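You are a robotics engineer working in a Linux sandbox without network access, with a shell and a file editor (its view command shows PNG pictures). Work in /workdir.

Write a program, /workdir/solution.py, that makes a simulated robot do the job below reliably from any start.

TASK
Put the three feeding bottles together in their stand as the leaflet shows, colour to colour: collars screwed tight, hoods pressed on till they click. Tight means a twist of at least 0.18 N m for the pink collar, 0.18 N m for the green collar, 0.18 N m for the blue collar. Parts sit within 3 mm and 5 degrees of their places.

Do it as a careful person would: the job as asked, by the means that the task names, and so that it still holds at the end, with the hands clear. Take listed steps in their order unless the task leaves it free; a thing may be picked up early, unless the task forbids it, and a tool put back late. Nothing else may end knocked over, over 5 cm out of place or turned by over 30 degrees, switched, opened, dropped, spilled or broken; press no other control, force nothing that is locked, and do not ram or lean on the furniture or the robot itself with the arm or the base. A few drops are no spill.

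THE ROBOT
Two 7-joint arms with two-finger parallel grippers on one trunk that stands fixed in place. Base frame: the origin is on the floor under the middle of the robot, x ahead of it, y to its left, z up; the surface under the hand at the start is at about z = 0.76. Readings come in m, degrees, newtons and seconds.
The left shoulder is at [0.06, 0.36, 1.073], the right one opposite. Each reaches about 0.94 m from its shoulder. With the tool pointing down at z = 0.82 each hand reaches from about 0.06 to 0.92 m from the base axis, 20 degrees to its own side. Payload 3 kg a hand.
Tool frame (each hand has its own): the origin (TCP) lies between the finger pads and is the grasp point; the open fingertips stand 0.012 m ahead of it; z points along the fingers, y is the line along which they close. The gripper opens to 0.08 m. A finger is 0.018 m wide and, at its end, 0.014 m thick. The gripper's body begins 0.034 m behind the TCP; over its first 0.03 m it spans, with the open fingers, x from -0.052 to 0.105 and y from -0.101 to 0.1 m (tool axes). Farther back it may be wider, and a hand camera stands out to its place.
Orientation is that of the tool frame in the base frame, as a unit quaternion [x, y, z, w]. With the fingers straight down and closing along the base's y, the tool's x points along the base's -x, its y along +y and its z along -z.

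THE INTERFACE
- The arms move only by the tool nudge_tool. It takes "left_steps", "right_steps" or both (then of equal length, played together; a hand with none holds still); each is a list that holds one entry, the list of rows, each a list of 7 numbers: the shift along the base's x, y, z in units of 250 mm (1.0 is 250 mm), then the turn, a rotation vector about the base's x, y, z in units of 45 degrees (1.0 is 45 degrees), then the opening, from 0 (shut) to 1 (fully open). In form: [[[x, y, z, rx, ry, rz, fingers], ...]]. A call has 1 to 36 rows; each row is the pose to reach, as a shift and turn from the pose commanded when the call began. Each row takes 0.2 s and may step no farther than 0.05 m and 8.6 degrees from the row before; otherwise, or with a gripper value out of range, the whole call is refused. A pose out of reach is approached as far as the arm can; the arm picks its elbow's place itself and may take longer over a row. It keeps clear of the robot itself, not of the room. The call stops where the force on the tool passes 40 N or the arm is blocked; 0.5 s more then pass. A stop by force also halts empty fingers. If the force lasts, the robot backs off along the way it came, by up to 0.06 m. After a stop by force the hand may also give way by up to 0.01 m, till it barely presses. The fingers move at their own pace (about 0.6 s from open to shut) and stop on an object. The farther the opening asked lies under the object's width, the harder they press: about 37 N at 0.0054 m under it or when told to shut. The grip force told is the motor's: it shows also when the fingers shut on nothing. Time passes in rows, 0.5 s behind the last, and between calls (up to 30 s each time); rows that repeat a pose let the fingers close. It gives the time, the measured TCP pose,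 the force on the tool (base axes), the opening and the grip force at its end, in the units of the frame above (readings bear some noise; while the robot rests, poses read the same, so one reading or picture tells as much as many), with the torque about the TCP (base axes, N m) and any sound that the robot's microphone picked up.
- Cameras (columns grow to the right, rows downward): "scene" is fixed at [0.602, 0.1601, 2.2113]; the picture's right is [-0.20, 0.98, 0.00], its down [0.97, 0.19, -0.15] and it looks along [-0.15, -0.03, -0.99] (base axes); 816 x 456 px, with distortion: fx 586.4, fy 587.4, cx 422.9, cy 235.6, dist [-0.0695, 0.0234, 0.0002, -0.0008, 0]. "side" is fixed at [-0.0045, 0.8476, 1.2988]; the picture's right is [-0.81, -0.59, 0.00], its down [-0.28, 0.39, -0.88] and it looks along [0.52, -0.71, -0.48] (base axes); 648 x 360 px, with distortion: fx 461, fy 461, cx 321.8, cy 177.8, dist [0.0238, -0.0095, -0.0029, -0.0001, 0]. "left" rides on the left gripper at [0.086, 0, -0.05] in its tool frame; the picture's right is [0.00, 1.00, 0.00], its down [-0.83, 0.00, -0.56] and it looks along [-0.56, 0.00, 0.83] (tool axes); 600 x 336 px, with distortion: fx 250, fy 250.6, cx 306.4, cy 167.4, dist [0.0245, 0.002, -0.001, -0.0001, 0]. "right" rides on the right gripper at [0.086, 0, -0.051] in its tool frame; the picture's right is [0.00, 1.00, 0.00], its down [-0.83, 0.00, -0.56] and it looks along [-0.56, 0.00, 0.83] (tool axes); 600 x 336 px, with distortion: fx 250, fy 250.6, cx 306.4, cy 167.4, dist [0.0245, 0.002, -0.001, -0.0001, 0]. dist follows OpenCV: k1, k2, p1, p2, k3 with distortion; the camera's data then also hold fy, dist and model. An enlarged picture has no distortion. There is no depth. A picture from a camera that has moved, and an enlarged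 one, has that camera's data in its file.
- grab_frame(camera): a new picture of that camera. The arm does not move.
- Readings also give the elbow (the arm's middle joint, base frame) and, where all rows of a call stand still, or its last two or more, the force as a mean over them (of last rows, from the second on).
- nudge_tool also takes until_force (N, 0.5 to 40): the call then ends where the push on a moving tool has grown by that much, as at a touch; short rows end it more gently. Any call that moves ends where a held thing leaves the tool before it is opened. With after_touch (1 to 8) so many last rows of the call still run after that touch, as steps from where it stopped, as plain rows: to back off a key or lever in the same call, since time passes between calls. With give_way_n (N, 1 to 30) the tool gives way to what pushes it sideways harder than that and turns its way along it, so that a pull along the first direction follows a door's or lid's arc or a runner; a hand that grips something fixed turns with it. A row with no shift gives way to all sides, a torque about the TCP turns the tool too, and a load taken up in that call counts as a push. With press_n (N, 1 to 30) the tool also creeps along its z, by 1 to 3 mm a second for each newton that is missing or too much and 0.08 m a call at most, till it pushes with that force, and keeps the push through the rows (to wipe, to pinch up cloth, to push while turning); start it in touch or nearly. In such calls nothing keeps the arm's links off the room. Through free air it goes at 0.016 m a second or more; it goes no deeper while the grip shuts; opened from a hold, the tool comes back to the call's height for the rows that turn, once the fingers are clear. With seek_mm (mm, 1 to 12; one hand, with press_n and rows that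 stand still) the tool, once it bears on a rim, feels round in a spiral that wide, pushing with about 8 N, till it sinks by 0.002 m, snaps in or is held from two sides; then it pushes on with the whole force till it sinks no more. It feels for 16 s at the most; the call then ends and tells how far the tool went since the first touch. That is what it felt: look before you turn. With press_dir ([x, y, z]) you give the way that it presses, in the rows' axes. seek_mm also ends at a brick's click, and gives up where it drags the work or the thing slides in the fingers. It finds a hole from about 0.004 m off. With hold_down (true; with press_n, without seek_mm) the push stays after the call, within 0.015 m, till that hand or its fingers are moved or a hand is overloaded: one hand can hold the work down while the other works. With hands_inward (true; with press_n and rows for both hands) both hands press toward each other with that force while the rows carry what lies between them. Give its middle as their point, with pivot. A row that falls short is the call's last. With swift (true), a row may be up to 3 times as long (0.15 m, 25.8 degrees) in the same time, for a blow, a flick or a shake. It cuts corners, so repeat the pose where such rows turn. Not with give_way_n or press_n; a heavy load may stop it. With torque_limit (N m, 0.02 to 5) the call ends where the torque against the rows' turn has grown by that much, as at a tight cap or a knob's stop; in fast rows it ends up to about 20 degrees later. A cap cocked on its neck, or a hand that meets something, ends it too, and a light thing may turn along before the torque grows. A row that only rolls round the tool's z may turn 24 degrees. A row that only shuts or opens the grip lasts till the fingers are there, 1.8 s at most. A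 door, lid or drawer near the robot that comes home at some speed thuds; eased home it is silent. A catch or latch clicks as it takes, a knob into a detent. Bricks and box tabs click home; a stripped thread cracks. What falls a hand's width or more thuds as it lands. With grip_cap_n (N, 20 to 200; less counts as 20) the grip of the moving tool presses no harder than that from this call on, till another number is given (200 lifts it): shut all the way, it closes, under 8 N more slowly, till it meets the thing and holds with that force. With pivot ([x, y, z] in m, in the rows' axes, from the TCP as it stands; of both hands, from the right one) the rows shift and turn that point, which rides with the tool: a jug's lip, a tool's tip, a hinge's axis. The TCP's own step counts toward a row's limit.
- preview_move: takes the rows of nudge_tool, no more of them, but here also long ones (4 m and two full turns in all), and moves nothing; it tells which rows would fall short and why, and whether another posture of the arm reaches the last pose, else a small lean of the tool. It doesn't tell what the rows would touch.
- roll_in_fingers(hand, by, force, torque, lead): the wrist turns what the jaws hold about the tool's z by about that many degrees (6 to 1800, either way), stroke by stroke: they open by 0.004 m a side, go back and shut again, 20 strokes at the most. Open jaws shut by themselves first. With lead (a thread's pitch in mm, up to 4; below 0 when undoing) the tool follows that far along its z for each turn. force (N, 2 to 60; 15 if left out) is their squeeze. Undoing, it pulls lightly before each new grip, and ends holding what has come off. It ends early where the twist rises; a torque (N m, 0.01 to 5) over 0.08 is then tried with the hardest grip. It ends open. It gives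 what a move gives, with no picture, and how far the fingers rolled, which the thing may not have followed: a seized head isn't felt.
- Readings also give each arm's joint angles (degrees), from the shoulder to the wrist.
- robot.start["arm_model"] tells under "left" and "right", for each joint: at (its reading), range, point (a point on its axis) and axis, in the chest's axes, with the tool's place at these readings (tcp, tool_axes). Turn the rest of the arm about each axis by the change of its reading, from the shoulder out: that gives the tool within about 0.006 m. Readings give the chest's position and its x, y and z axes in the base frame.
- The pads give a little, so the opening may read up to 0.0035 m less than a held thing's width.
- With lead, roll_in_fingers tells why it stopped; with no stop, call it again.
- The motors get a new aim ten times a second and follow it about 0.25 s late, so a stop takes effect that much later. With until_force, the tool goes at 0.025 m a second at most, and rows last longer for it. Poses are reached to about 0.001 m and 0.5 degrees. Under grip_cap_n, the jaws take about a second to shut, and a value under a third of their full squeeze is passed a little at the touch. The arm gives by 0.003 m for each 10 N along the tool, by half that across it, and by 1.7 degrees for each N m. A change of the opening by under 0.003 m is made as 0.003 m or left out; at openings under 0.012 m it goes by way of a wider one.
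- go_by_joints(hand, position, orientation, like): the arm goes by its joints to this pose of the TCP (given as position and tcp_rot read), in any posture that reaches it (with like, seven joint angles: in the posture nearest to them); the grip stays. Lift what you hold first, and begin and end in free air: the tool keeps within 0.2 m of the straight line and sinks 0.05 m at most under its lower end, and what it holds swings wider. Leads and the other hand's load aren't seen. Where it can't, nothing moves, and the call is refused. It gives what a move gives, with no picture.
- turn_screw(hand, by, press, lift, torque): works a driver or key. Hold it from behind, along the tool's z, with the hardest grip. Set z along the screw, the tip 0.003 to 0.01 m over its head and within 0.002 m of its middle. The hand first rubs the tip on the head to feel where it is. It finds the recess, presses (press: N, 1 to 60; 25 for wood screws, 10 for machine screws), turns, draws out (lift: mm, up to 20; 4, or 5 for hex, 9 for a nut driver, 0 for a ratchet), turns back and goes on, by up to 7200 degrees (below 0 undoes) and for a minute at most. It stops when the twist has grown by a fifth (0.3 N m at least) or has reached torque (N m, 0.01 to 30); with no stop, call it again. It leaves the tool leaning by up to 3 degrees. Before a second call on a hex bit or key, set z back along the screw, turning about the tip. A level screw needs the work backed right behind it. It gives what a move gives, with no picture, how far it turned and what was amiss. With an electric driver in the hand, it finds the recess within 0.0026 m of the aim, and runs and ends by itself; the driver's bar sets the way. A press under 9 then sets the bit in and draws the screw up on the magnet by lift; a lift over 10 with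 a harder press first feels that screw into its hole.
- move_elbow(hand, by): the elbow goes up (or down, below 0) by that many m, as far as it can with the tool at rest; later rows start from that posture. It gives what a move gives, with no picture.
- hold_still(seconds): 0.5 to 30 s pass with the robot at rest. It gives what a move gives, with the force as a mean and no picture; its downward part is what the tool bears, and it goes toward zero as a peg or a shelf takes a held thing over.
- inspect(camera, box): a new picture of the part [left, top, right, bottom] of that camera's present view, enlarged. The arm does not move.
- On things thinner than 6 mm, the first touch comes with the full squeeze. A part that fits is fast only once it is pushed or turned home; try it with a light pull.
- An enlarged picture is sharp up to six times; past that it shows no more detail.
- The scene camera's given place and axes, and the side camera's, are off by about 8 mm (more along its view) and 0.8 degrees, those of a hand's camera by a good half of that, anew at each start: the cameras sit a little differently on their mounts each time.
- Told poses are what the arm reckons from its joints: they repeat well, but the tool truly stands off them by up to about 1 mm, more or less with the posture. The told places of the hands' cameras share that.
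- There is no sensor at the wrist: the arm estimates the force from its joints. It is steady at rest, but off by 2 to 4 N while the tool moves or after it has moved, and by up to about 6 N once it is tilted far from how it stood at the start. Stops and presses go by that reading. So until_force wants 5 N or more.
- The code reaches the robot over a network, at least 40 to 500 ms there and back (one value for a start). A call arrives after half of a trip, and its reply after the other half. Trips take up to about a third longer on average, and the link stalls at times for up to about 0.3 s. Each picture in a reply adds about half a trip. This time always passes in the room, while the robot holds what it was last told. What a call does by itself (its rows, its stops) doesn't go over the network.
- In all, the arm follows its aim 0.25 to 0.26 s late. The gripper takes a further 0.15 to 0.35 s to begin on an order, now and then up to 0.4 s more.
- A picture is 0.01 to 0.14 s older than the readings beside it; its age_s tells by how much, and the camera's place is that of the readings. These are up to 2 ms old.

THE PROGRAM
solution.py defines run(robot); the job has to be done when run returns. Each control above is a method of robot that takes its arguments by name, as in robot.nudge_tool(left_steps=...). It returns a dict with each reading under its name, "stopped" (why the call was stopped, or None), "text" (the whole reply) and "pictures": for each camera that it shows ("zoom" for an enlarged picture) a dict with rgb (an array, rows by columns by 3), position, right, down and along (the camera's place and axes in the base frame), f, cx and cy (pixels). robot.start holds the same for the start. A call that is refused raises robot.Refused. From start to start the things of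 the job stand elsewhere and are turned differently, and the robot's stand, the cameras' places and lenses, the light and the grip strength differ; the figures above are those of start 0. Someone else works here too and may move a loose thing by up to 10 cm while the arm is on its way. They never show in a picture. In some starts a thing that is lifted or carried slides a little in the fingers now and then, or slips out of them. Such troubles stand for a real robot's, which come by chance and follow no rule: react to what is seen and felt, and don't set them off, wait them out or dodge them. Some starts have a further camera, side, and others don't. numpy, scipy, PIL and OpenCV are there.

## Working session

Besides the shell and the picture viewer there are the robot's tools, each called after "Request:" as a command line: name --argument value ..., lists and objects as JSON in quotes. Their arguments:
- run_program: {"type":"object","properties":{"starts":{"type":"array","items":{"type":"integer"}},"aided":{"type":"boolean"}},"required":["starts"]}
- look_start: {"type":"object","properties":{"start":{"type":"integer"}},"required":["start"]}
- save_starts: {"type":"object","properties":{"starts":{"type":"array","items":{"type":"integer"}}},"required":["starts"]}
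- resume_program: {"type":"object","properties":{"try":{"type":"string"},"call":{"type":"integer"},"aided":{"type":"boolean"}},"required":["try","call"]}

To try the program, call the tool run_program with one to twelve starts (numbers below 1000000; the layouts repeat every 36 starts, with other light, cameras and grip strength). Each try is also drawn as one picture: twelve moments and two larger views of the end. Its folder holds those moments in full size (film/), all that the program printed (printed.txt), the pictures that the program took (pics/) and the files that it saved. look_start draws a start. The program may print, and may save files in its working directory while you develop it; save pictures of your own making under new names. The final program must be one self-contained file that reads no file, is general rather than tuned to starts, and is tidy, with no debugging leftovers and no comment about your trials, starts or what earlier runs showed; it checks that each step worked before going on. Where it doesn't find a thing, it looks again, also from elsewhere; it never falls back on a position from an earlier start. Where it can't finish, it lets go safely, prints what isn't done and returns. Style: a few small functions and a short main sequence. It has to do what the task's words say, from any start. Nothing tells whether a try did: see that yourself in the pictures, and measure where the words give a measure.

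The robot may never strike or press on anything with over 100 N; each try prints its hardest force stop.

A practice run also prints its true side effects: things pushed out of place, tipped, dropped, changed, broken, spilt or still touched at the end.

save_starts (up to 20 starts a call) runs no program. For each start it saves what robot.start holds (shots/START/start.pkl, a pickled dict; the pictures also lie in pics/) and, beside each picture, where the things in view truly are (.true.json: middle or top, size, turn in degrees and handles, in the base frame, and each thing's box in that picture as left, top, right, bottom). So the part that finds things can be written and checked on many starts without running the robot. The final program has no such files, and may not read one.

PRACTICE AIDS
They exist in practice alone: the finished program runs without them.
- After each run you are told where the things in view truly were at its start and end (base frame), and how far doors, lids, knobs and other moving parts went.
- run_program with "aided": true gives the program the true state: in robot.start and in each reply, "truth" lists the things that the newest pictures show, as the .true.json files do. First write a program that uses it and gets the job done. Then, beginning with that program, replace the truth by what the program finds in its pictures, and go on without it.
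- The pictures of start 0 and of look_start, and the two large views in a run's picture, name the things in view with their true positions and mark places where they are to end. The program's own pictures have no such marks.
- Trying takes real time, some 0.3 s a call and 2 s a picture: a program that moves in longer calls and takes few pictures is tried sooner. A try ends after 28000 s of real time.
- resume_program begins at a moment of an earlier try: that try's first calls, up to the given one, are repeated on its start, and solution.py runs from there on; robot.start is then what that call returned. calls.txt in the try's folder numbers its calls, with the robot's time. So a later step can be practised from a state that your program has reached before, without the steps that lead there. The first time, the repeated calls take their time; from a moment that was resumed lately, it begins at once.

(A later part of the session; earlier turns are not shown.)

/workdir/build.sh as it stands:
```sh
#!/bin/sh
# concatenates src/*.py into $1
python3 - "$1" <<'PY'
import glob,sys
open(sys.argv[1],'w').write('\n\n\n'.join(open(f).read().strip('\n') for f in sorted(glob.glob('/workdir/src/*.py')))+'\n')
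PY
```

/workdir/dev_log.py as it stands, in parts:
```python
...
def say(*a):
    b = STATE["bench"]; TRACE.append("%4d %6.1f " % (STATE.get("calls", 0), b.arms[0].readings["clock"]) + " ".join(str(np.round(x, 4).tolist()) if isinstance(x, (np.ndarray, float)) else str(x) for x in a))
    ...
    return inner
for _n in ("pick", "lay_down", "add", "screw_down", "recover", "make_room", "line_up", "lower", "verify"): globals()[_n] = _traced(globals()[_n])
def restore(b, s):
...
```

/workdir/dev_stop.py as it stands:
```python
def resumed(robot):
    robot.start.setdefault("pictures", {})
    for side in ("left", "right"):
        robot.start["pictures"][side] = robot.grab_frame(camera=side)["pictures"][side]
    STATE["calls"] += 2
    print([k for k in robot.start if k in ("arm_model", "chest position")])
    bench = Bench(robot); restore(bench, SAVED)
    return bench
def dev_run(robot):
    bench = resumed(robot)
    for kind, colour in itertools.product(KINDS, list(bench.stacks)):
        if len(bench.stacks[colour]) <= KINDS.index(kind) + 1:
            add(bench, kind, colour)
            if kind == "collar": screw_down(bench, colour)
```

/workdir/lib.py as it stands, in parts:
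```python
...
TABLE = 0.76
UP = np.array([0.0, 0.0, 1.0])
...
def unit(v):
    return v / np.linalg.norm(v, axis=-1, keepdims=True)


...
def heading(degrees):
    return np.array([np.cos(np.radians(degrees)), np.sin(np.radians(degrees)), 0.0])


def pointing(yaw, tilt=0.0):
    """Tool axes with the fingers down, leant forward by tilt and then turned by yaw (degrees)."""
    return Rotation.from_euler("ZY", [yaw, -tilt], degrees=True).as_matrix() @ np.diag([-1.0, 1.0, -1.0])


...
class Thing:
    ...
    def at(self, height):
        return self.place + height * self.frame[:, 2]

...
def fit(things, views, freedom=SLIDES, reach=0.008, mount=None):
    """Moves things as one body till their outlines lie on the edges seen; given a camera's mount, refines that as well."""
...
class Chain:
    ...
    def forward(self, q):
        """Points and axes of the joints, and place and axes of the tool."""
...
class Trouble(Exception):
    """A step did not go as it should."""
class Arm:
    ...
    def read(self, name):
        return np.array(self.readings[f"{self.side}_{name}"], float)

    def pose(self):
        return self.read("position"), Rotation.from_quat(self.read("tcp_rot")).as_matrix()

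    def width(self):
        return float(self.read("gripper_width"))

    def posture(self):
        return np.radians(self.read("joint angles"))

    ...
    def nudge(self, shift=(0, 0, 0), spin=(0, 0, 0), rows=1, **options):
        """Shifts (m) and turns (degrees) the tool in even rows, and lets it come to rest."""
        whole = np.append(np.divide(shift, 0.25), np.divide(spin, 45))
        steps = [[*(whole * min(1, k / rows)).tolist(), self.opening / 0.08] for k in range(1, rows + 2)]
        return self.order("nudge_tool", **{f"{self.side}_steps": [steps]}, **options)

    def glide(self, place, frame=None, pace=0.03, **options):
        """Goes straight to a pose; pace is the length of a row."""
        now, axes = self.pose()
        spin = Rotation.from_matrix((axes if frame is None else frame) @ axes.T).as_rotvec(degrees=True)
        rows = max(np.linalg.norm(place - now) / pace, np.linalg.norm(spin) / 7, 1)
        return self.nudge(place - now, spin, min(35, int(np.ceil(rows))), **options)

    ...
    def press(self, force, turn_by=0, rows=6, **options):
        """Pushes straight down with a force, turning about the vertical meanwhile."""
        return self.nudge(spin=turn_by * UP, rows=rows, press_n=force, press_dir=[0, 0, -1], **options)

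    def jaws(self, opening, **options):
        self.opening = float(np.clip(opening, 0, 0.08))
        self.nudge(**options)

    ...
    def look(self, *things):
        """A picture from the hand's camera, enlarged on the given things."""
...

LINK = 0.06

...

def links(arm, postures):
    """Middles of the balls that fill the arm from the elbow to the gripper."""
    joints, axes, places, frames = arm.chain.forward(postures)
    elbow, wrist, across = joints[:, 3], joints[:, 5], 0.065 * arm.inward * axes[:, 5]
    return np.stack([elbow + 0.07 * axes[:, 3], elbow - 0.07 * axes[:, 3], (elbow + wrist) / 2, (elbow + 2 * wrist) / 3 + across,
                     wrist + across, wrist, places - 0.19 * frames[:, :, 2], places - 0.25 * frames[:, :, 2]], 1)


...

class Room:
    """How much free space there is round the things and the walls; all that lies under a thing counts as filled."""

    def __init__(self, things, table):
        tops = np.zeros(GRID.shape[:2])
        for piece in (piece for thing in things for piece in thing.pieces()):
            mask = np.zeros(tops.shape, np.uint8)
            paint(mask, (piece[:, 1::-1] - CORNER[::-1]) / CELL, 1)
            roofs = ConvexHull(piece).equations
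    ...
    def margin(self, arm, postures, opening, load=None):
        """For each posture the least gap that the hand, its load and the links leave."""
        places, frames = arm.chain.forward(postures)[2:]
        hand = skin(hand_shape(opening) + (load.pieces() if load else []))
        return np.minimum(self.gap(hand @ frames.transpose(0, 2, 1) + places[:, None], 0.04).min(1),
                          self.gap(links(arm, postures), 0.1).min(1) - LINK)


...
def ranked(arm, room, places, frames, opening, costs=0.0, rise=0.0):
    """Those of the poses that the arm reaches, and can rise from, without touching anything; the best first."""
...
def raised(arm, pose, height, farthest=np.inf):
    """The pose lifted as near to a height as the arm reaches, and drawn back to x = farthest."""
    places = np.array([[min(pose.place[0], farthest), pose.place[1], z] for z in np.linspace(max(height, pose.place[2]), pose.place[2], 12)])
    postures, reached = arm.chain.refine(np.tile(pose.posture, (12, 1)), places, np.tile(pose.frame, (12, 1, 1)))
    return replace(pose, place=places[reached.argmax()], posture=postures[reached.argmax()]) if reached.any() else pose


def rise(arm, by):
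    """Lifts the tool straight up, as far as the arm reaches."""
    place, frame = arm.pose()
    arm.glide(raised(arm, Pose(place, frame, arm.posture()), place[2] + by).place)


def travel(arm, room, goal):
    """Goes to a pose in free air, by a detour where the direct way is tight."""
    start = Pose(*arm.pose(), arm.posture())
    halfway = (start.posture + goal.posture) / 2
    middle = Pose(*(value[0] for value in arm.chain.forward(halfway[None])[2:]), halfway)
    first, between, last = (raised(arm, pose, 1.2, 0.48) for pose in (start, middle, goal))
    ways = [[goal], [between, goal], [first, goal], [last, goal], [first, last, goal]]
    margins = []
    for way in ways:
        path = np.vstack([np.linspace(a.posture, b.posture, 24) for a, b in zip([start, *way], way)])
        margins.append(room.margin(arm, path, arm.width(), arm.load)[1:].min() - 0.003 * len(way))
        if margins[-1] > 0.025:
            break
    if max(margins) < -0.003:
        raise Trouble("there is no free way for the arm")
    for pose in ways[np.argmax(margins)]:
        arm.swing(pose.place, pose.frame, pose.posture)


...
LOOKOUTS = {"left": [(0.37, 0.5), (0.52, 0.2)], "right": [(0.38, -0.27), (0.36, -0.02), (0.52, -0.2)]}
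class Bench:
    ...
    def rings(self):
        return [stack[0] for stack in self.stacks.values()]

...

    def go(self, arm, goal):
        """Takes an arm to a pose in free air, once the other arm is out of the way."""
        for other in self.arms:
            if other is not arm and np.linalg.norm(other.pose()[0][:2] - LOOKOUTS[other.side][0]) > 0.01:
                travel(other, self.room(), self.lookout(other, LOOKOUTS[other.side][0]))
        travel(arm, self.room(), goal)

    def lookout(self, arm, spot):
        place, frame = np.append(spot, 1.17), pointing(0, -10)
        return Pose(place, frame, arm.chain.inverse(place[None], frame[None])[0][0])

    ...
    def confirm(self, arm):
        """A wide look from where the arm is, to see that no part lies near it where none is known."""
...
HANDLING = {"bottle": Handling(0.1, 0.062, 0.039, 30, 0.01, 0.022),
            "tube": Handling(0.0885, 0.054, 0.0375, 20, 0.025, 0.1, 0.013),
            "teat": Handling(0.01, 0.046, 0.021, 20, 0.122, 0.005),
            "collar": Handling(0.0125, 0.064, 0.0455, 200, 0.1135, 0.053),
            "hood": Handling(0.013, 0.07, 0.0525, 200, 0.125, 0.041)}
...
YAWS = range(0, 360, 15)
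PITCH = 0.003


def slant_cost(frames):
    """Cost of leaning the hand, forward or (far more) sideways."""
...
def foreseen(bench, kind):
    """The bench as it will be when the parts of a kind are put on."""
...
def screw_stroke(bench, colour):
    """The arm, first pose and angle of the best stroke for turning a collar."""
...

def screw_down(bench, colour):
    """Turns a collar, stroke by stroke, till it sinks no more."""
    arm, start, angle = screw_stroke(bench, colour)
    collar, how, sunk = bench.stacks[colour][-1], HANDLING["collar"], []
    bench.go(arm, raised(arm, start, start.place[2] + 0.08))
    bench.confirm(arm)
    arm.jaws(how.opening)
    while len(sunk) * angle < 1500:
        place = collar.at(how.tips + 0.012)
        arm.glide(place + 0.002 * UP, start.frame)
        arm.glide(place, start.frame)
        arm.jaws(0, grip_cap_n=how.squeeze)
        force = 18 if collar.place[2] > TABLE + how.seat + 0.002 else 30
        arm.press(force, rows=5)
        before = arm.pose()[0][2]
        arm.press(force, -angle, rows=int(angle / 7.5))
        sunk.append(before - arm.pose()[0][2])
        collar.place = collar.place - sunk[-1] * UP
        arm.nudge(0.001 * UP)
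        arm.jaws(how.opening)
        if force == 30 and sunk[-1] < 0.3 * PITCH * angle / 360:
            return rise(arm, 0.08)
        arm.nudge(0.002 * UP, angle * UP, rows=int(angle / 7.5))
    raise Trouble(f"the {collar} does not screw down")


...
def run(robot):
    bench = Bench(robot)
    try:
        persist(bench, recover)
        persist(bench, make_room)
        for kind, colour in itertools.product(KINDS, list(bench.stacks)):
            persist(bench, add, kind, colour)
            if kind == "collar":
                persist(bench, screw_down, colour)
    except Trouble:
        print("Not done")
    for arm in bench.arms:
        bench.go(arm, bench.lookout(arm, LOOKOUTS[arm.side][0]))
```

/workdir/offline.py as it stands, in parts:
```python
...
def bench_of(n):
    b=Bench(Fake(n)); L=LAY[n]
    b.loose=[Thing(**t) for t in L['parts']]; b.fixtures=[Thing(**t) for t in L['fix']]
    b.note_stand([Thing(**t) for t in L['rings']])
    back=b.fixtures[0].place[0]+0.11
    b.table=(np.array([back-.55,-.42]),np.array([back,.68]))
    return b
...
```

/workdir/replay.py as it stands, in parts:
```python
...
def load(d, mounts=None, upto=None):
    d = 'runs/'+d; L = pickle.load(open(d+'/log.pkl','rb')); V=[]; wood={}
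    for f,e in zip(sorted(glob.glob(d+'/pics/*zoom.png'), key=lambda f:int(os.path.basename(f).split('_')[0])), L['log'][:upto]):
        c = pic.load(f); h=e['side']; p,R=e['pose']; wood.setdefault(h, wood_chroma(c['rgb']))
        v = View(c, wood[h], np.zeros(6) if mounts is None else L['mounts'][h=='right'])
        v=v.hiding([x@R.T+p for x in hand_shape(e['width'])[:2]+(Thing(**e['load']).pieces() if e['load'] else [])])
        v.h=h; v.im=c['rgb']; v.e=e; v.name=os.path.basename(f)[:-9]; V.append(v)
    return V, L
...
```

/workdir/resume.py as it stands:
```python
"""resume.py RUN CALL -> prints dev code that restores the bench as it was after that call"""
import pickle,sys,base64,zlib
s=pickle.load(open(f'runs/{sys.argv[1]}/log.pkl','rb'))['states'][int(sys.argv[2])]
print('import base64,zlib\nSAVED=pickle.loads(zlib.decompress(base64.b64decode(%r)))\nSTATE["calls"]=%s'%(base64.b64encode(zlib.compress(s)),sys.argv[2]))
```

```bash
cd /workdir && python3 - <<'EOF'
p='src/g_room.py'; s=open(p).read()
a=s.index("def links(arm"); b=s.index("class Room:")
s=s[:a]+'''def balls(arm, postures):
    """Middles of the balls that fill the arm: six from elbow to wrist, two behind the gripper and three in it."""
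    joints, axes, places, frames = arm.chain.forward(postures)
    elbow, wrist, across = joints[:, 3], joints[:, 5], 0.065 * arm.inward * axes[:, 5]
    links = [elbow + 0.07 * axes[:, 3], elbow - 0.07 * axes[:, 3], (elbow + wrist) / 2, (elbow + 2 * wrist) / 3 + across, wrist + across, wrist]
    hand = [(0, 0, -0.25), (0, 0, -0.19), (0.04, 0, -0.05), (0, 0.05, -0.05), (0, -0.05, -0.05)]
    return np.stack(links + [places + frames @ point for point in hand], 1)


def apart(some, others):
    """The least gap between two arms' balls, for each posture of the first."""
    return np.linalg.norm(some[:, :, None] - others, axis=3).min((1, 2)) - 2 * BALL


'''+s[b:]
s=s.replace("LINK = 0.06","BALL = 0.06").replace("self.gap(links(arm, postures), 0.1).min(1) - LINK","self.gap(balls(arm, postures)[:, :8], 0.1).min(1) - BALL")
s=s.replace('''def travel(arm, room, goal):
    """Goes to a pose in free air, by a detour where the direct way is tight."""''','''def travel(arm, other, room, goal):
    """Goes to a pose in free air, by a detour where the direct way passes close to things or to the other arm."""''')
s=s.replace('''        margins.append(room.margin(arm, path, arm.width(), arm.load)[1:].min() - 0.003 * len(way))
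''','''        gaps = np.minimum(room.margin(arm, path, arm.width(), arm.load), apart(balls(arm, path), balls(other, other.posture()[None])))
        margins.append(gaps[1:].min() - 0.003 * len(way))
''')
open(p,'w').write(s)
p='src/h_bench.py'; s=open(p).read()
a=s.index("    def go(self"); b=s.index("    def lookout")
s=s[:a]+'''    def park(self, arm):
        if np.linalg.norm(arm.pose()[0][:2] - LOOKOUTS[arm.side][0]) > 0.01:
            travel(arm, self.other(arm), self.room(), self.lookout(arm, LOOKOUTS[arm.side][0]))

    def other(self, arm):
        return self.arms[arm is self.arms[0]]

    def go(self, arm, goal):
        """Takes an arm to a pose in free air, once the other arm is out of the way."""
        self.park(self.other(arm))
        travel(arm, self.other(arm), self.room(), goal)

'''+s[b:]
open(p,'w').write(s)
p='src/i_plan.py'; s=open(p).read()
s+='''

def side_holds(bench, room, helper, colour):
    """Poses in which a hand, slanting in clear of the neighbours, holds a bottle by its body; the best first."""
    middle, bottle = bench.rings()[1], bench.stacks[colour][1]
    row, end = middle.frame[:, 0], (bench.stacks[colour][0].place - middle.place) @ middle.frame[:, 0] / 0.086
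    yaws = np.degrees(np.arctan2(row[1], row[0])) + np.array(YAWS)
    aims = [(yaw, tilt) for yaw in yaws for tilt in (50, 55) if abs(heading(yaw) @ row) < 0.1 or end * heading(yaw) @ row < -0.1]
    places = [bottle.at(0.0665 + 0.0016 * (tilt - 50)) - 0.012 * heading(yaw) for yaw, tilt in aims]
    return ranked(helper, room, places, [pointing(*aim) for aim in aims], 0.072, rise=0.1)


def tightening_ways(bench, colour, *without):
    """Ways (cost, helper, hold, arm, grip) for one hand to hold a bottle while the other twists its collar, the best first."""
    room, ways = bench.room(*without, *(part for stack in bench.stacks.values() for part in stack[1:])), []
    place, offsets = bench.stacks[colour][-1].at(GRIP), np.arange(-15, 46, 15)
    for helper, arm in itertools.permutations(bench.arms):
        for hold in side_holds(bench, room, helper, colour)[:8]:
            facing = np.degrees(np.arctan2(*-hold.frame[1::-1, 2])) + offsets
            for grip in ranked(arm, room, [place] * 5, [pointing(yaw) for yaw in facing], HANDLING["collar"].opening, np.abs(offsets - 15) / 50, 0.1):
                turned_to = arm.chain.low[6] + 0.1 < grip.posture[6] + arm.inward * np.radians(TWIST_STROKE) < arm.chain.high[6] - 0.1
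                gap = apart(balls(arm, grip.posture[None])[:, :6], balls(helper, hold.posture[None]))[0]
                if turned_to and gap > 0.02:
                    ways.append((hold.cost + grip.cost + 0.02 / gap, helper, hold, arm, grip))
    return sorted(ways, key=lambda way: way[0])
'''
s=s.replace("PITCH = 0.003\n","PITCH = 0.003\nGRIP = 0.0255\nTWIST_STROKE = 30\n")
open(p,'w').write(s)
p='src/j_skills.py'; s=open(p).read()
s=s[:s.index("def screw_down")]+'''def take_collar(arm, collar, frame):
    """Shuts the jaws on the collar's upper step; if they meet its wider skirt, it stands higher than was thought."""
    for _ in range(5):
        arm.glide(collar.at(GRIP), frame)
        arm.jaws(0, grip_cap_n=HANDLING["collar"].squeeze)
        if 0.043 < arm.width() < 0.0495:
            return
        collar.place = collar.place + (0.002 if arm.width() > 0.045 else -0.003) * UP
        arm.jaws(HANDLING["collar"].opening)
    raise Trouble(f"the fingers get no hold on the {collar}")


def release_collar(arm, turn_back=0):
    """Takes the push off a collar, opens the jaws and turns the hand back."""
    arm.nudge(0.00055 * max(0, arm.read("contact_force")[2]) * UP)
    arm.jaws(HANDLING["collar"].opening)
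    arm.nudge(0.002 * UP, turn_back * UP, rows=1 + int(turn_back / 22))


def screw_down(bench, colour):
    """Runs a collar down its thread with one hand, pushing so that the bottle does not turn along."""
    arm, start, angle = screw_stroke(bench, colour)
    collar, seat, spare = bench.stacks[colour][-1], TABLE + HANDLING["collar"].seat, 0
    bench.go(arm, raised(arm, start, start.place[2] + 0.08))
    bench.confirm(arm)
    arm.jaws(HANDLING["collar"].opening)
    arm.glide(collar.at(GRIP + 0.004), start.frame)
    for _ in range(1500 // angle):
        take_collar(arm, collar, start.frame)
        arm.press(20, -angle, rows=angle // 15)
        release_collar(arm, angle)
        spare = spare + angle if collar.place[2] < seat + 0.0005 else 0
        collar.place = collar.place - min(PITCH * angle / 360, collar.place[2] - seat) * UP
        if spare >= 150:
            return rise(arm, 0.08)
    raise Trouble(f"the {collar} does not screw down")


def tighten(bench, colour):
    """Twists a collar tight while the other hand holds the bottle."""
    ways = tightening_ways(bench, colour)
    if not ways:
        raise Trouble(f"no hand can hold the {colour} bottle")
    _, helper, hold, arm, grip = ways[0]
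    collar, back = bench.stacks[colour][-1], 0.025 * unit(hold.frame[:, 2] * [1, 1, 0])
    bench.go(arm, raised(arm, grip, grip.place[2] + 0.2))
    bench.confirm(arm)
    arm.jaws(grip.opening)
    helper.jaws(hold.opening)
    travel(helper, arm, bench.room(), raised(helper, replace(hold, place=hold.place - back), hold.place[2] + 0.12))
    helper.glide(hold.place - back + 0.02 * UP, hold.frame)
    say("side", fit([collar], [helper.look(collar)], (0.003, 0.003, 0.005, 0, 0, 0))[0].place - collar.place)
    for place in (hold.place - back / 2, hold.place):
        if helper.glide(place, hold.frame, pace=0.005, until_force=10)["stopped"]:
            raise Trouble(f"the hand met something at the {colour} bottle")
    helper.jaws(0, grip_cap_n=200)
    arm.glide(collar.at(GRIP + 0.03), grip.frame)
    for _ in range(2):
        take_collar(arm, collar, grip.frame)
        arm.press(15, rows=4)
        say("Tz", arm.read("wrist_torque"), helper.read("wrist_torque"), helper.read("contact_force"))
        r = arm.press(15, -TWIST_STROKE, rows=15, torque_limit=0.4)
        say("Tz", arm.read("wrist_torque"), helper.read("wrist_torque"), r["text"][:300], Rotation.from_matrix(arm.pose()[1] @ grip.frame.T).as_rotvec(degrees=True))
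        arm.press(15, -2, rows=4)
        say("Tz", arm.read("wrist_torque"), helper.read("wrist_torque"))
        release_collar(arm, 0)
        say("Tz", arm.read("wrist_torque"), helper.read("wrist_torque"))
    rise(arm, 0.2)
    helper.jaws(hold.opening)
    helper.glide(hold.place - back)
    rise(helper, 0.12)
    bench.park(helper)
'''
open(p,'w').write(s)
p='src/k_main.py'; s=open(p).read()
s=s.replace("        bench.go(arm, bench.lookout(arm, LOOKOUTS[arm.side][0]))","        bench.park(arm)")
open(p,'w').write(s)
EOF
sed -i 's/"lower", "verify")/"lower", "verify", "tighten")/' dev_log.py
./build.sh lib.py
cat > t12.py <<'EOF'
from offline import *
for n in map(int, sys.argv[1:]):
    b = foreseen(bench_of(n), "collar"); b.loose = [p for p in b.loose if p.kind=='hood']; line = ''; t0=time.time()
    for c in b.stacks:
        o = tightening_ways(b, c)
        line += ' | ' + ('%s %d c%.1f n%d' % (o[0][1].side[0], np.degrees(np.arctan2(*o[0][2].frame[1::-1,2])), o[0][0], len(o)) if o else 'XXXX')
    print(n, line, round(time.time()-t0), flush=True)
EOF
(python3 t12.py $(seq 0 17) > /tmp/a.txt &  python3 t12.py $(seq 18 35) > /tmp/b.txt; wait); cat /tmp/a.txt /tmp/b.txt | tr -s ' '
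```

```text
0 | l -112 c0.9 n35 | r 8 c1.7 n5 | r 113 c0.8 n45 1
1 | XXXX | XXXX | r 122 c0.7 n35 1
2 | l -116 c0.9 n12 | r 4 c3.6 n5 | r 139 c0.8 n35 1
3 | l -144 c1.0 n10 | r 171 c0.8 n5 | r 141 c0.6 n40 1
4 | r 128 c0.6 n40 | r 173 c0.9 n10 | l -142 c0.8 n24 1
5 | l -120 c0.7 n42 | r 0 c2.7 n5 | r 135 c0.7 n35 1
6 | XXXX | r -21 c2.1 n3 | r 129 c0.7 n35 1
7 | r -14 c1.9 n3 | r 0 c2.4 n4 | r 90 c1.2 n25 1
8 | r -19 c1.8 n3 | XXXX | l -4 c1.6 n38 1
9 | r 109 c0.7 n35 | r 3 c2.6 n5 | l -116 c0.7 n45 1
10 | l -81 c1.0 n45 | r 98 c0.8 n20 | r 98 c0.7 n45 1
11 | r 92 c0.9 n33 | r 2 c2.7 n5 | l -103 c0.6 n47 1
12 | l -107 c0.6 n45 | l -107 c0.8 n11 | r 103 c0.9 n30 1
13 | l -92 c0.7 n42 | XXXX | r 102 c0.8 n30 1
14 | l -104 c0.7 n47 | XXXX | r 0 c1.7 n33 1
15 | r 115 c0.7 n30 | r 115 c0.6 n20 | l -110 c0.7 n53 1
16 | l -92 c0.7 n45 | r -2 c2.8 n5 | r 132 c0.7 n30 1
17 | l -105 c1.0 n23 | r 14 c1.4 n15 | r 90 c1.0 n20 1
18 | r 126 c0.7 n35 | XXXX | l -114 c0.7 n45 1
19 | r 119 c0.6 n40 | r 150 c0.6 n10 | r 150 c0.7 n27 1
20 | r -26 c1.8 n2 | r 4 c3.4 n5 | r 124 c0.8 n35 1
21 | l -117 c0.7 n44 | r 3 c1.7 n15 | r 123 c1.2 n46 1
22 | r -16 c1.8 n3 | XXXX | r 118 c0.7 n35 1
23 | l -121 c0.6 n42 | r 0 c2.7 n5 | r 134 c0.5 n40 1
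24 | l -121 c0.6 n42 | r 0 c2.7 n5 | r 118 c0.6 n35 1
25 | l -102 c0.8 n45 | XXXX | r 138 c0.6 n40 1
26 | r -9 c1.2 n6 | XXXX | r 126 c0.9 n21 1
27 | r -15 c1.5 n3 | XXXX | r 104 c1.0 n20 1
28 | r 88 c1.0 n36 | r -1 c2.5 n5 | l -107 c0.9 n17 1
29 | l -118 c0.8 n37 | XXXX | r 120 c0.7 n35 1
30 | l -120 c0.6 n47 | r 0 c2.9 n5 | r 135 c0.6 n40 1
31 | l -118 c0.8 n39 | r 0 c1.9 n5 | r 120 c0.7 n50 1
32 | l -88 c0.8 n32 | r 1 c2.5 n5 | r 92 c0.9 n25 1
33 | l -123 c0.7 n43 | r -2 c1.8 n15 | r 117 c1.7 n43 1
34 | l -120 c0.7 n42 | r 0 c2.7 n5 | r 135 c0.6 n40 1
35 | l -132 c0.6 n42 | r 168 c0.7 n15 | r 138 c0.7 n40 1
```

```bash
cd /workdir && python3 - <<'EOF'
s=open('dev_stop.py').read()
s=s[:s.index("def dev_run")].replace('''    print([k for k in robot.start if k in ("arm_model", "chest position")])\n''','')
open('dev_resume.py','w').write(s)
open('dev_stop.py','w').write('''def dev_run(robot):
    bench = resumed(robot)
    screw_down(bench, "blue")
    tighten(bench, "blue")
''')
open('mk.sh','w').write('''#!/bin/sh
# mk.sh [RUN CALL]: dev build; with RUN CALL resumes there and runs dev_stop.py
./build.sh lib.py
if [ -n "$1" ]; then (cat lib.py dev_log.py; python3 resume.py $1 $2; cat dev_resume.py dev_stop.py) > solution.py; else cat lib.py dev_log.py > solution.py; fi
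python3 -c "import solution"
''')
EOF
chmod +x mk.sh; ./mk.sh 024_start1 268
cat > t13.py <<'EOF'
from offline import *
for n,i in [(1,0),(1,1),(6,0),(8,1),(13,1),(14,1),(18,1),(22,1),(25,1),(26,1),(27,1),(29,1)]:
    b = foreseen(bench_of(n), "collar"); b.loose = [p for p in b.loose if p.kind=='hood']; c=list(b.stacks)[i]
    st=[part for stack in b.stacks.values() for part in stack[1:]]
    print(n,i,'holds',[len(side_holds(b,b.room(*st),a,c)) for a in b.arms],'no hoods',[len(side_holds(b,b.room(*st,*b.loose),a,c)) for a in b.arms], end=' ')
    room=b.room(*st,*b.loose); place, offsets = b.stacks[c][-1].at(GRIP), np.arange(-15, 46, 15)
    for helper, arm in itertools.permutations(b.arms):
        for hold in side_holds(b, room, helper, c)[:2]:
            facing = np.degrees(np.arctan2(*-hold.frame[1::-1, 2])) + offsets
            print('\n   ',helper.side[0],round(facing[1]),np.degrees(hold.posture).round().astype(int).tolist(),[(offsets[g.number], round(np.degrees(g.posture[6])), round(1000*apart(balls(arm, g.posture[None])[:, :6], balls(helper, hold.posture[None]))[0])) for g in ranked(arm, room, [place] * 5, [pointing(yaw) for yaw in facing], .064, 0, 0.1)],end='')
    print()
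EOF
python3 t13.py | sed 's/np.int64//g'
```

```text
1 0 holds [17, 2] no hoods [17, 2] 
    l 77 [-4, 30, 0, 118, 54, 65, -146] []
    l 77 [-6, 31, 0, 116, 55, 70, -147] []
    r 167 [58, 63, 0, 62, -62, 55, 109] [((45), -138, 13), ((30), -153, 13), ((15), -168, 13), ((0), -183, 13), ((-15), -198, 13)]
    r 167 [63, 62, -6, 63, -62, 55, 112] [((45), -138, 20), ((30), -153, 20), ((15), -168, 20), ((0), -183, 20), ((-15), -198, 20)]
1 1 holds [1, 2] no hoods [1, 2] 
    l 167 [101, 57, -66, 138, 157, 31, -101] [((-15), -105, -46), ((0), -120, -46), ((15), -135, -46), ((30), -150, -46), ((45), -165, -46)]
    r 167 [80, 52, -32, 92, -45, 34, 112] [((45), -129, 7), ((30), -144, 7), ((15), -159, 7), ((0), -174, 7), ((-15), -189, 7)]
    r 167 [90, 57, -44, 94, -37, 31, 111] [((45), -129, 19), ((30), -144, 19), ((15), -159, 19), ((0), -174, 19), ((-15), -189, 19)]
6 0 holds [18, 0] no hoods [18, 0] 
    l 39 [-1, 45, 0, 90, 28, 89, -154] []
    l 39 [-2, 47, 0, 86, 29, 95, -154] []
8 1 holds [2, 2] no hoods [2, 2] 
    l 176 [31, 30, -6, 116, -140, 24, -202] [((-15), -123, -29), ((0), -138, -29), ((15), -153, -29), ((30), -168, -29), ((45), -183, -29)]
    l 176 [37, 33, -14, 113, -137, 16, -202] [((-15), -123, -34), ((0), -138, -34), ((15), -153, -34), ((30), -168, -34), ((45), -183, -34)]
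    r 176 [69, 52, -35, 95, -60, 16, 112] [((45), -116, 9), ((30), -131, 9), ((15), -146, 9), ((0), -161, 9), ((-15), -176, 9)]
    r 176 [81, 59, -50, 98, -49, 9, 112] [((45), -116, 19), ((30), -131, 19), ((15), -146, 19), ((0), -161, 19), ((-15), -176, 19)]
13 1 holds [1, 1] no hoods [1, 1] 
    l 177 [40, 13, 0, 146, -130, 40, -199] [((-15), -115, -23), ((0), -130, -23), ((15), -145, -23), ((30), -160, -23), ((45), -175, -23)]
    r 177 [113, 53, -61, 127, -38, 5, 112] [((45), -105, 17), ((30), -120, 17), ((15), -135, 17), ((0), -150, 17), ((-15), -165, 17)]
14 1 holds [0, 0] no hoods [0, 0] 
18 1 holds [0, 0] no hoods [0, 0] 
22 1 holds [1, 2] no hoods [1, 2] 
    l 163 [94, 51, -62, 133, 157, 28, -111] [((-15), -104, -52), ((0), -119, -52), ((15), -134, -52), ((30), -149, -52), ((45), -164, -52)]
    r 163 [80, 52, -34, 94, -43, 34, 112] [((45), -130, 7), ((30), -145, 7), ((15), -160, 7), ((0), -175, 7), ((-15), -190, 7)]
    r 163 [89, 57, -45, 95, -35, 32, 111] [((45), -130, 20), ((30), -145, 20), ((15), -160, 20), ((0), -175, 20), ((-15), -190, 20)]
25 1 holds [1, 2] no hoods [1, 2] 
    l 168 [39, 13, 0, 147, -142, 38, -195] [((-15), -106, -16), ((0), -121, -16), ((15), -136, -16), ((30), -151, -16), ((45), -166, -16)]
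    r 168 [113, 51, -59, 126, -31, 15, 112] [((45), -113, 11), ((30), -128, 11), ((15), -143, 11), ((0), -158, 11), ((-15), -173, 11)]
    r 168 [119, 57, -63, 127, -27, 15, 112] [((45), -113, 20), ((30), -128, 20), ((15), -143, 20), ((0), -158, 20), ((-15), -173, 20)]
26 1 holds [2, 2] no hoods [2, 2] 
    l 171 [12, 27, 5, 122, -157, 20, -198] [((-15), -113, -27), ((0), -128, -27), ((15), -143, -27), ((30), -158, -27), ((45), -173, -27)]
    l 171 [96, 70, -67, 126, 157, 29, -90] [((-15), -113, -35), ((0), -128, -35), ((15), -143, -35), ((30), -158, -35), ((45), -173, -35)]
    r 171 [58, 52, -13, 83, -64, 36, 112] [((45), -126, 7), ((30), -141, 7), ((15), -156, 7), ((0), -171, 7), ((-15), -186, 7)]
    r 171 [73, 57, -33, 85, -52, 29, 112] [((45), -126, 17), ((30), -141, 17), ((15), -156, 17), ((0), -171, 17), ((-15), -186, 17)]
27 1 holds [2, 2] no hoods [2, 2] 
    l 179 [20, 22, 0, 130, -147, 30, -198] [((-15), -120, -30), ((0), -135, -30), ((15), -150, -30), ((30), -165, -30), ((45), -180, -30)]
    l 179 [19, 24, 0, 127, -144, 24, -202] [((-15), -120, -31), ((0), -135, -31), ((15), -150, -31), ((30), -165, -31), ((45), -180, -31)]
    r 179 [68, 51, -26, 90, -62, 24, 112] [((45), -117, 9), ((30), -132, 9), ((15), -147, 9), ((0), -162, 9), ((-15), -177, 9)]
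    r 179 [82, 57, -43, 93, -51, 17, 112] [((45), -117, 18), ((30), -132, 18), ((15), -147, 18), ((0), -162, 18), ((-15), -177, 18)]
29 1 holds [3, 1] no hoods [3, 1] 
    l -179 [33, 17, 0, 140, -131, 37, -201] [((-15), -121, -27), ((0), -136, -27), ((15), -151, -27), ((30), -166, -27), ((45), -181, -27)]
    l -179 [41, 18, -10, 137, -129, 30, -202] [((-15), -121, -31), ((0), -136, -31), ((15), -151, -31), ((30), -166, -31), ((45), -181, -31)]
    r -179 [101, 55, -58, 117, -44, 2, 111] [((45), -106, 17), ((30), -121, 17), ((15), -136, 17), ((0), -151, 17), ((-15), -166, 17)]Traceback (most recent call last):
  File "/workdir/resume.py", line 3, in <module>
    s=pickle.load(open(f'runs/{sys.argv[1]}/log.pkl','rb'))['states'][int(sys.argv[2])]
      ~~~~~~~~~~~~~~~~~~~~~~~~~~~~~~~~~~~~~~~~~~~~~~~~~~~~~~~~~~~~~~~^^^^^^^^^^^^^^^^^^
KeyError: 268
```

Request:
resume_program --try "024_start1" --call 268

```text
start 1: the program crashed; ended at 459 s after 2 calls; force stops 0; side effects: none; picture: runs/025_start1/film.png
truly, at the start (base frame, m): bottle stand middle [0.564, 0.182, 0.776], turned -103.0 degrees; pink feeding bottle middle [0.448, 0.146, 0.817], turned 1.0 degrees; vent tube middle [0.396, 0.527, 0.771], turned 127.0 degrees; teat middle [0.458, -0.12, 0.782], turned -98.0 degrees; green feeding bottle middle [0.688, 0.489, 0.817], turned 128.0 degrees; vent tube middle [0.513, 0.572, 0.775], turned 31.0 degrees; teat middle [0.361, 0.172, 0.782], turned 155.0 degrees; blue feeding bottle middle [0.591, 0.378, 0.817], turned -34.0 degrees; vent tube middle [0.405, 0.255, 0.771], turned 70.0 degrees; teat middle [0.39, 0.052, 0.782], turned 167.0 degrees; pink collar middle [0.546, -0.12, 0.769], turned -36.0 degrees; pink hood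 middle [0.387, -0.208, 0.785], turned -92.0 degrees; green collar middle [0.493, -0.023, 0.769], turned -45.0 degrees; green hood middle [0.687, -0.126, 0.785], turned -28.0 degrees; blue collar middle [0.568, -0.336, 0.769], turned 109.0 degrees; blue hood middle [0.523, -0.221, 0.785], turned 105.0 degrees
truly, at the end (base frame, m): bottle stand middle [0.564, 0.182, 0.776], turned -103.0 degrees; pink feeding bottle middle [0.583, 0.264, 0.827], turned 16.0 degrees; vent tube middle [0.582, 0.264, 0.836], turned -40.0 degrees; teat middle [0.562, 0.182, 0.904], turned -86.0 degrees; green feeding bottle middle [0.563, 0.181, 0.827], turned 101.0 degrees; vent tube middle [0.563, 0.181, 0.836], turned -63.0 degrees; teat middle [0.582, 0.265, 0.904], turned 141.0 degrees; blue feeding bottle middle [0.545, 0.099, 0.827], turned -61.0 degrees; vent tube middle [0.544, 0.099, 0.836], turned -134.0 degrees; teat middle [0.544, 0.099, 0.904], turned -178.0 degrees; pink collar middle [0.546, -0.12, 0.769], turned -36.0 degrees; pink hood middle [0.387, -0.208, 0.785], turned -92.0 degrees; green collar middle [0.493, -0.023, 0.769], turned -45.0 degrees; green hood middle [0.687, -0.126, 0.785], turned -28.0 degrees; blue collar middle [0.545, 0.099, 0.889], turned 155.0 degrees; blue hood middle [0.523, -0.221, 0.785], turned 105.0 degrees
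Traceback (most recent call last):
  File "solution.py", line 1275, in run
    globals().get("dev_run", _run)(robot)
    ~~~~~~~~~~~~~~~~~~~~~~~~~~~~~~^^^^^^^
  File "solution.py", line 1291, in dev_run
    bench = resumed(robot)
  File "solution.py", line 1287, in resumed
    STATE["calls"] += 2
    ~~~~~^^^^^^^^^
KeyError: 'calls'

Traceback (most recent call last):
  File "solution.py", line 1279, in run
    b = STATE["bench"]
        ~~~~~^^^^^^^^^
KeyError: 'bench'
```

```bash
cd /workdir && python3 - <<'EOF'
s=open('resume.py').read()
s=s.replace("s=pickle.load(open(f'runs/{sys.argv[1]}/log.pkl','rb'))['states'][int(sys.argv[2])]","S=pickle.load(open(f'runs/{sys.argv[1]}/log.pkl','rb'))['states']; s=S[min(k for k in S if k>=int(sys.argv[2]))]")
open('resume.py','w').write(s)
EOF
./mk.sh 024_start1 268
```

```text
(no output)
```

Request:
resume_program --try "024_start1" --call 268

```text
start 1: the program ran to its end; ended at 599 s after 76 calls; force stops 0; side effects: none; picture: runs/026_start1/film.png
truly, at the start (base frame, m): bottle stand middle [0.564, 0.182, 0.776], turned -103.0 degrees; pink feeding bottle middle [0.448, 0.146, 0.817], turned 1.0 degrees; vent tube middle [0.396, 0.527, 0.771], turned 127.0 degrees; teat middle [0.458, -0.12, 0.782], turned -98.0 degrees; green feeding bottle middle [0.688, 0.489, 0.817], turned 128.0 degrees; vent tube middle [0.513, 0.572, 0.775], turned 31.0 degrees; teat middle [0.361, 0.172, 0.782], turned 155.0 degrees; blue feeding bottle middle [0.591, 0.378, 0.817], turned -34.0 degrees; vent tube middle [0.405, 0.255, 0.771], turned 70.0 degrees; teat middle [0.39, 0.052, 0.782], turned 167.0 degrees; pink collar middle [0.546, -0.12, 0.769], turned -36.0 degrees; pink hood middle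 [0.387, -0.208, 0.785], turned -92.0 degrees; green collar middle [0.493, -0.023, 0.769], turned -45.0 degrees; green hood middle [0.687, -0.126, 0.785], turned -28.0 degrees; blue collar middle [0.568, -0.336, 0.769], turned 109.0 degrees; blue hood middle [0.523, -0.221, 0.785], turned 105.0 degrees
truly, at the end (base frame, m): bottle stand middle [0.564, 0.182, 0.776], turned -103.0 degrees; pink feeding bottle middle [0.583, 0.264, 0.827], turned 16.0 degrees; vent tube middle [0.582, 0.265, 0.836], turned -40.0 degrees; teat middle [0.562, 0.182, 0.904], turned -86.0 degrees; green feeding bottle middle [0.563, 0.181, 0.827], turned 101.0 degrees; vent tube middle [0.563, 0.181, 0.836], turned -63.0 degrees; teat middle [0.582, 0.265, 0.904], turned 141.0 degrees; blue feeding bottle middle [0.545, 0.1, 0.827], turned -70.0 degrees; teat middle [0.545, 0.101, 0.904], turned 171.0 degrees; pink collar middle [0.546, -0.12, 0.769], turned -36.0 degrees; pink hood middle [0.387, -0.208, 0.785], turned -92.0 degrees; green collar middle [0.493, -0.023, 0.769], turned -45.0 degrees; green hood middle [0.687, -0.126, 0.785], turned -28.0 degrees; blue collar middle [0.545, 0.1, 0.883], turned -120.0 degrees; blue hood middle [0.523, -0.221, 0.785], turned 105.0 degrees; bottle leaflet middle [0.764, 0.15, 0.893], turned -90.0 degrees
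real 352 sim 598.7
```

```bash
cd /workdir && cut -c1-420 runs/026_start1/trace.txt | sed 's/  */ /g'
```

```text
 270 457.7 == screw_down blue
 271 463.1 r go [0.5437, 0.1011, 0.9847] F [-0.2, -1.8, -0.4] Tz 0.01 w 0.0637 
 272 463.1 look 0 right confirm
 273 464.6 r jaws [0.5437, 0.101, 0.9845] F [-0.2, -1.9, -0.4] Tz 0.01 w 0.0637 
 274 466.2 r screw_down [0.5438, 0.1022, 0.9093] F [1.8, 1.1, 1.8] Tz -0.02 w 0.0637 
 275 467.4 r take_collar [0.5442, 0.1012, 0.9062] F [0.6, 0.6, 0.5] Tz 0.27 w 0.0637 
 276 469.5 r jaws [0.5441, 0.1011, 0.9062] F [0.5, 0.6, 0.4] Tz 0.27 w 0.0458 
 277 472.6 r press {'press_n': 20} [0.5465, 0.102, 0.9021] F [2.2, -3.5, 18.4] Tz 0.09 w 0.0458 
 278 473.8 r release_collar [0.5441, 0.1017, 0.9021] F [2.3, 0.5, 2.0] Tz -0.03 w 0.0458 
 279 475.3 r jaws [0.5444, 0.1017, 0.9012] F [0.6, 0.0, 0.5] Tz 0.05 w 0.0637 
 280 477.9 r release_collar [0.5441, 0.1019, 0.9031] F [1.3, 1.5, 1.1] Tz 0.03 w 0.0637 
 281 479.0 r take_collar [0.5432, 0.1015, 0.9041] F [0.3, 2.1, -0.5] Tz 0.01 w 0.0637 
 282 481.1 r jaws [0.544, 0.1012, 0.9042] F [0.1, 0.5, -0.2] Tz -0.06 w 0.047 
 283 484.2 r press {'press_n': 20} [0.5451, 0.1018, 0.9003] F [-2.6, -2.2, 20.4] Tz -0.07 w 0.047 
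 284 485.4 r release_collar [0.5434, 0.1009, 0.9006] F [-0.2, 0.6, 0.5] Tz -0.1 w 0.047 
 285 487.0 r jaws [0.5434, 0.1009, 0.9006] F [-0.1, 0.3, 0.2] Tz -0.11 w 0.064 
 286 489.6 r release_collar [0.544, 0.1009, 0.902] F [1.7, 0.3, -0.2] Tz -0.05 w 0.064 
 287 490.8 r take_collar [0.5434, 0.102, 0.9031] F [1.8, 0.5, -0.4] Tz -0.17 w 0.064 
 288 492.9 r jaws [0.5435, 0.1019, 0.903] F [1.7, 0.5, -0.4] Tz -0.18 w 0.0458 
 289 496.1 r press {'press_n': 20} [0.546, 0.1021, 0.8992] F [0.0, -3.0, 17.0] Tz 0.11 w 0.0458 
 290 497.2 r release_collar [0.5443, 0.1019, 0.8994] F [0.8, -0.3, 1.6] Tz 0.05 w 0.0458 
 291 498.6 r jaws [0.5437, 0.1018, 0.8973] F [0.7, -0.6, 0.2] Tz 0.17 w 0.0637 
 292 501.1 r release_collar [0.5436, 0.1016, 0.8994] F [0.4, -0.6, -1.6] Tz 0.0 w 0.0637 
 293 502.3 r take_collar [0.5435, 0.1014, 0.9016] F [-0.6, -0.3, -2.5] Tz 0.2 w 0.0637 
 294 504.4 r jaws [0.5436, 0.1014, 0.9016] F [-0.6, -0.3, -2.6] Tz 0.2 w 0.047 
 295 507.5 r press {'press_n': 20} [0.5454, 0.1019, 0.897] F [-0.2, -4.4, 19.3] Tz 0.23 w 0.047 
 296 508.7 r release_collar [0.5439, 0.1014, 0.8971] F [1.1, 0.0, 1.2] Tz 0.04 w 0.047 
 297 510.1 r jaws [0.5437, 0.1015, 0.8964] F [0.4, 0.0, -0.1] Tz -0.03 w 0.064 
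 298 512.6 r release_collar [0.5436, 0.1018, 0.8984] F [0.9, 0.7, -0.2] Tz -0.01 w 0.064 
 299 513.8 r take_collar [0.544, 0.1009, 0.9005] F [1.6, -0.3, -1.2] Tz -0.03 w 0.064 
 300 515.9 r jaws [0.544, 0.1009, 0.9004] F [1.5, -0.4, -1.1] Tz -0.03 w 0.0458 
 301 519.0 r press {'press_n': 20} [0.545, 0.102, 0.8969] F [-2.2, -4.5, 20.3] Tz 0.13 w 0.0458 
 302 520.2 r release_collar [0.5444, 0.1016, 0.8975] F [0.7, 0.0, 1.7] Tz 0.0 w 0.0458 
 303 521.8 r jaws [0.5437, 0.1013, 0.8965] F [0.2, -0.3, 1.9] Tz 0.09 w 0.0637 
 304 524.3 r release_collar [0.5437, 0.1012, 0.899] F [-1.0, -1.0, 1.2] Tz 0.11 w 0.0637 
 305 525.5 r take_collar [0.5438, 0.1012, 0.8988] F [-1.0, -1.6, 1.8] Tz -0.04 w 0.0637 
 306 527.6 r jaws [0.5439, 0.1013, 0.899] F [0.7, -2.0, 1.8] Tz 0.03 w 0.047 
 307 530.7 r press {'press_n': 20} [0.5451, 0.1019, 0.8966] F [-3.4, -5.1, 22.4] Tz 0.22 w 0.047 
 308 531.9 r release_collar [0.5435, 0.1014, 0.8969] F [1.6, 0.0, 1.5] Tz 0.15 w 0.047 
 309 533.4 r jaws [0.5435, 0.1013, 0.8969] F [1.3, 0.7, -0.2] Tz 0.17 w 0.064 
 310 536.0 r release_collar [0.5437, 0.1017, 0.8991] F [0.6, -1.4, -1.4] Tz -0.1 w 0.064 
 311 537.6 r rise [0.5441, 0.1018, 0.9788] F [0.0, -0.8, 0.4] Tz 0.11 w 0.064 
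 311 537.6 == tighten blue
 312 542.4 r park [0.3799, -0.2697, 1.1701] F [2.8, 0.5, 1.1] Tz 0.07 w 0.064 
 313 544.8 l go [0.5438, 0.1011, 1.0989] F [-1.4, 0.8, 0.1] Tz 0.14 w 0.0461 
 314 544.8 look 1 left confirm
 315 546.8 l jaws [0.5437, 0.1012, 1.0989] F [-1.1, 1.0, -0.3] Tz 0.14 w 0.064 
 316 548.4 r jaws [0.3801, -0.2698, 1.17] F [1.3, -0.8, 0.0] Tz 0.04 w 0.072 
 317 552.8 r tighten [0.5647, 0.0652, 0.9647] F [0.0, 0.0, 2.1] Tz 0.18 w 0.072 
 318 554.6 r tighten [0.5645, 0.0655, 0.8641] F [1.2, 0.8, -0.1] Tz 0.31 w 0.072 
 319 554.6 look 2 right tighten
 319 554.6 fit tighten blue collar moved [-0.6, -2.4, 0.5] turned 0.0 match 0.62 [0.5432, 0.0991, 0.8836]
 319 554.6 side [-0.0006, -0.0024, 0.0005]
 320 556.9 r tighten [0.5587, 0.0766, 0.8443] F [0.3, -1.2, -0.1] Tz 0.34 w 0.072 
 321 558.4 r tighten [0.5513, 0.0863, 0.8454] F [2.3, -0.2, -1.4] Tz 0.37 w 0.072 
 322 560.5 r jaws [0.5513, 0.0868, 0.8453] F [2.4, 0.1, -0.8] Tz 0.31 w 0.0518 
 323 562.7 l tighten [0.5438, 0.1016, 0.9292] F [-0.4, 1.5, 0.9] Tz 0.03 w 0.064 
 324 564.0 l take_collar [0.5441, 0.1015, 0.8991] F [-0.8, 0.2, -0.3] Tz -0.04 w 0.064 
 325 566.0 l jaws [0.543, 0.1011, 0.8994] F [-2.9, -0.6, 1.5] Tz -0.02 w 0.0464 
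 326 567.8 l press {'press_n': 15} [0.5436, 0.1, 0.8979] F [-5.8, -0.4, 14.8] Tz -0.1 w 0.0464 
 326 567.8 Tz [-0.29, 0.05, -0.1] [0.08, 0.41, 0.27] [5.7, 4.2, -0.6]
 327 569.2 l press {'press_n': 15, 'torque_limit': 0.4} [0.5441, 0.1001, 0.8984] F [-2.2, 1.3, 1.1] Tz -0.12 w 0.0464 stopped in row 3 (left hand): the torque grew by the amount asked; the commanded pose is n
 327 569.2 Tz [-0.18, -0.24, -0.12] [-0.05, 0.17, 0.32] clock: 569.2
left_position: [0.5441, 0.1001, 0.8984]
left_tcp_rot: [0.396, 0.918, 0.0, 0.002]
left_contact_force: [-2.2, 1.3, 1.1]
left_wrist_torque: [-0.18, -0.24, -0.12]
left_gripper_width: 0.0464
left_grasp_force: 29.6
left_joint angles: [24.5, 14.7, 3.7, 127.4, -1.6, 37.7, -17.2]
left_elbow: [0. [-0.0844, -0.2132, -3.4434]
 328 571.0 l press {'press_n': 15} [0.5452, 0.0995, 0.8978] F [-5.4, 3.1, 14.8] Tz 0.36 w 0.0464 
 328 571.0 Tz [-0.18, -0.17, 0.36] [-0.06, 0.36, -0.09]
 329 572.1 l release_collar [0.5441, 0.1001, 0.8985] F [-0.1, 1.1, -0.5] Tz 0.34 w 0.0464 
 330 573.7 l jaws [0.5441, 0.0999, 0.8985] F [0.1, 0.4, -0.5] Tz 0.02 w 0.0643 
 331 574.9 l release_collar [0.544, 0.1, 0.9007] F [-0.4, 1.3, -0.5] Tz -0.02 w 0.0643 
 331 574.9 Tz [-0.21, -0.09, -0.02] [0.2, 0.31, 0.26]
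 332 576.0 l take_collar [0.5439, 0.1016, 0.8991] F [-0.2, -0.1, 1.4] Tz 0.09 w 0.0643 
 333 578.1 l jaws [0.5438, 0.1009, 0.8993] F [-3.7, -0.5, 1.4] Tz 0.02 w 0.0458 
 334 579.8 l press {'press_n': 15} [0.5444, 0.1003, 0.8979] F [-5.4, 1.6, 14.9] Tz 0.16 w 0.0458 
 334 579.8 Tz [-0.31, -0.03, 0.16] [0.24, 0.57, 0.1] [5.3, 1.1, 0.0]
 335 581.4 l press {'press_n': 15, 'torque_limit': 0.4} [0.545, 0.1006, 0.8982] F [-1.7, 0.6, 1.5] Tz 0.04 w 0.0458 stopped in row 3 (left hand): the torque grew by the amount asked; the commanded pose is n
 335 581.4 Tz [-0.07, -0.1, 0.04] [0.19, 0.3, 0.39] clock: 581.4
left_position: [0.545, 0.1006, 0.8982]
left_tcp_rot: [0.396, 0.918, -0.001, 0.001]
left_contact_force: [-1.7, 0.6, 1.5]
left_wrist_torque: [-0.07, -0.1, 0.04]
left_gripper_width: 0.0458
left_grasp_force: 28.9
left_joint angles: [24.1, 14.9, 4.0, 127.2, -1.5, 37.9, -17.4]
left_elbow: [0. [-0.1488, -0.0644, -3.4434]
 336 583.1 l press {'press_n': 15} [0.5456, 0.1004, 0.8977] F [-5.4, 1.2, 15.4] Tz 0.49 w 0.0458 
 336 583.1 Tz [-0.2, -0.01, 0.49] [0.19, 0.42, -0.13]
 337 584.6 l release_collar [0.5453, 0.101, 0.8986] F [-0.7, 0.3, 0.1] Tz 0.38 w 0.0458 
 338 586.2 l jaws [0.5454, 0.1008, 0.9] F [0.3, 1.7, 0.6] Tz -0.06 w 0.0637 
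 339 587.4 l release_collar [0.5454, 0.1008, 0.9014] F [1.2, 2.6, 0.3] Tz -0.14 w 0.0637 
 339 587.4 Tz [-0.33, 0.08, -0.14] [0.12, 0.19, 0.33]
 340 589.8 l rise [0.5452, 0.1009, 1.1019] F [-0.3, -0.3, 1.4] Tz -0.06 w 0.0637 
 341 591.3 r jaws [0.5546, 0.0848, 0.845] F [-0.1, -0.1, -0.2] Tz 0.3 w 0.0723 
 342 592.5 r tighten [0.5649, 0.0653, 0.8441] F [-1.0, -0.5, 1.3] Tz 0.26 w 0.0723 
 343 594.3 r rise [0.5645, 0.0656, 0.9644] F [0.2, 1.9, 0.1] Tz 0.56 w 0.0723 
 344 598.7 r park [0.3798, -0.2703, 1.1696] F [1.5, -0.7, -2.0] Tz 0.0 w 0.0723 
```

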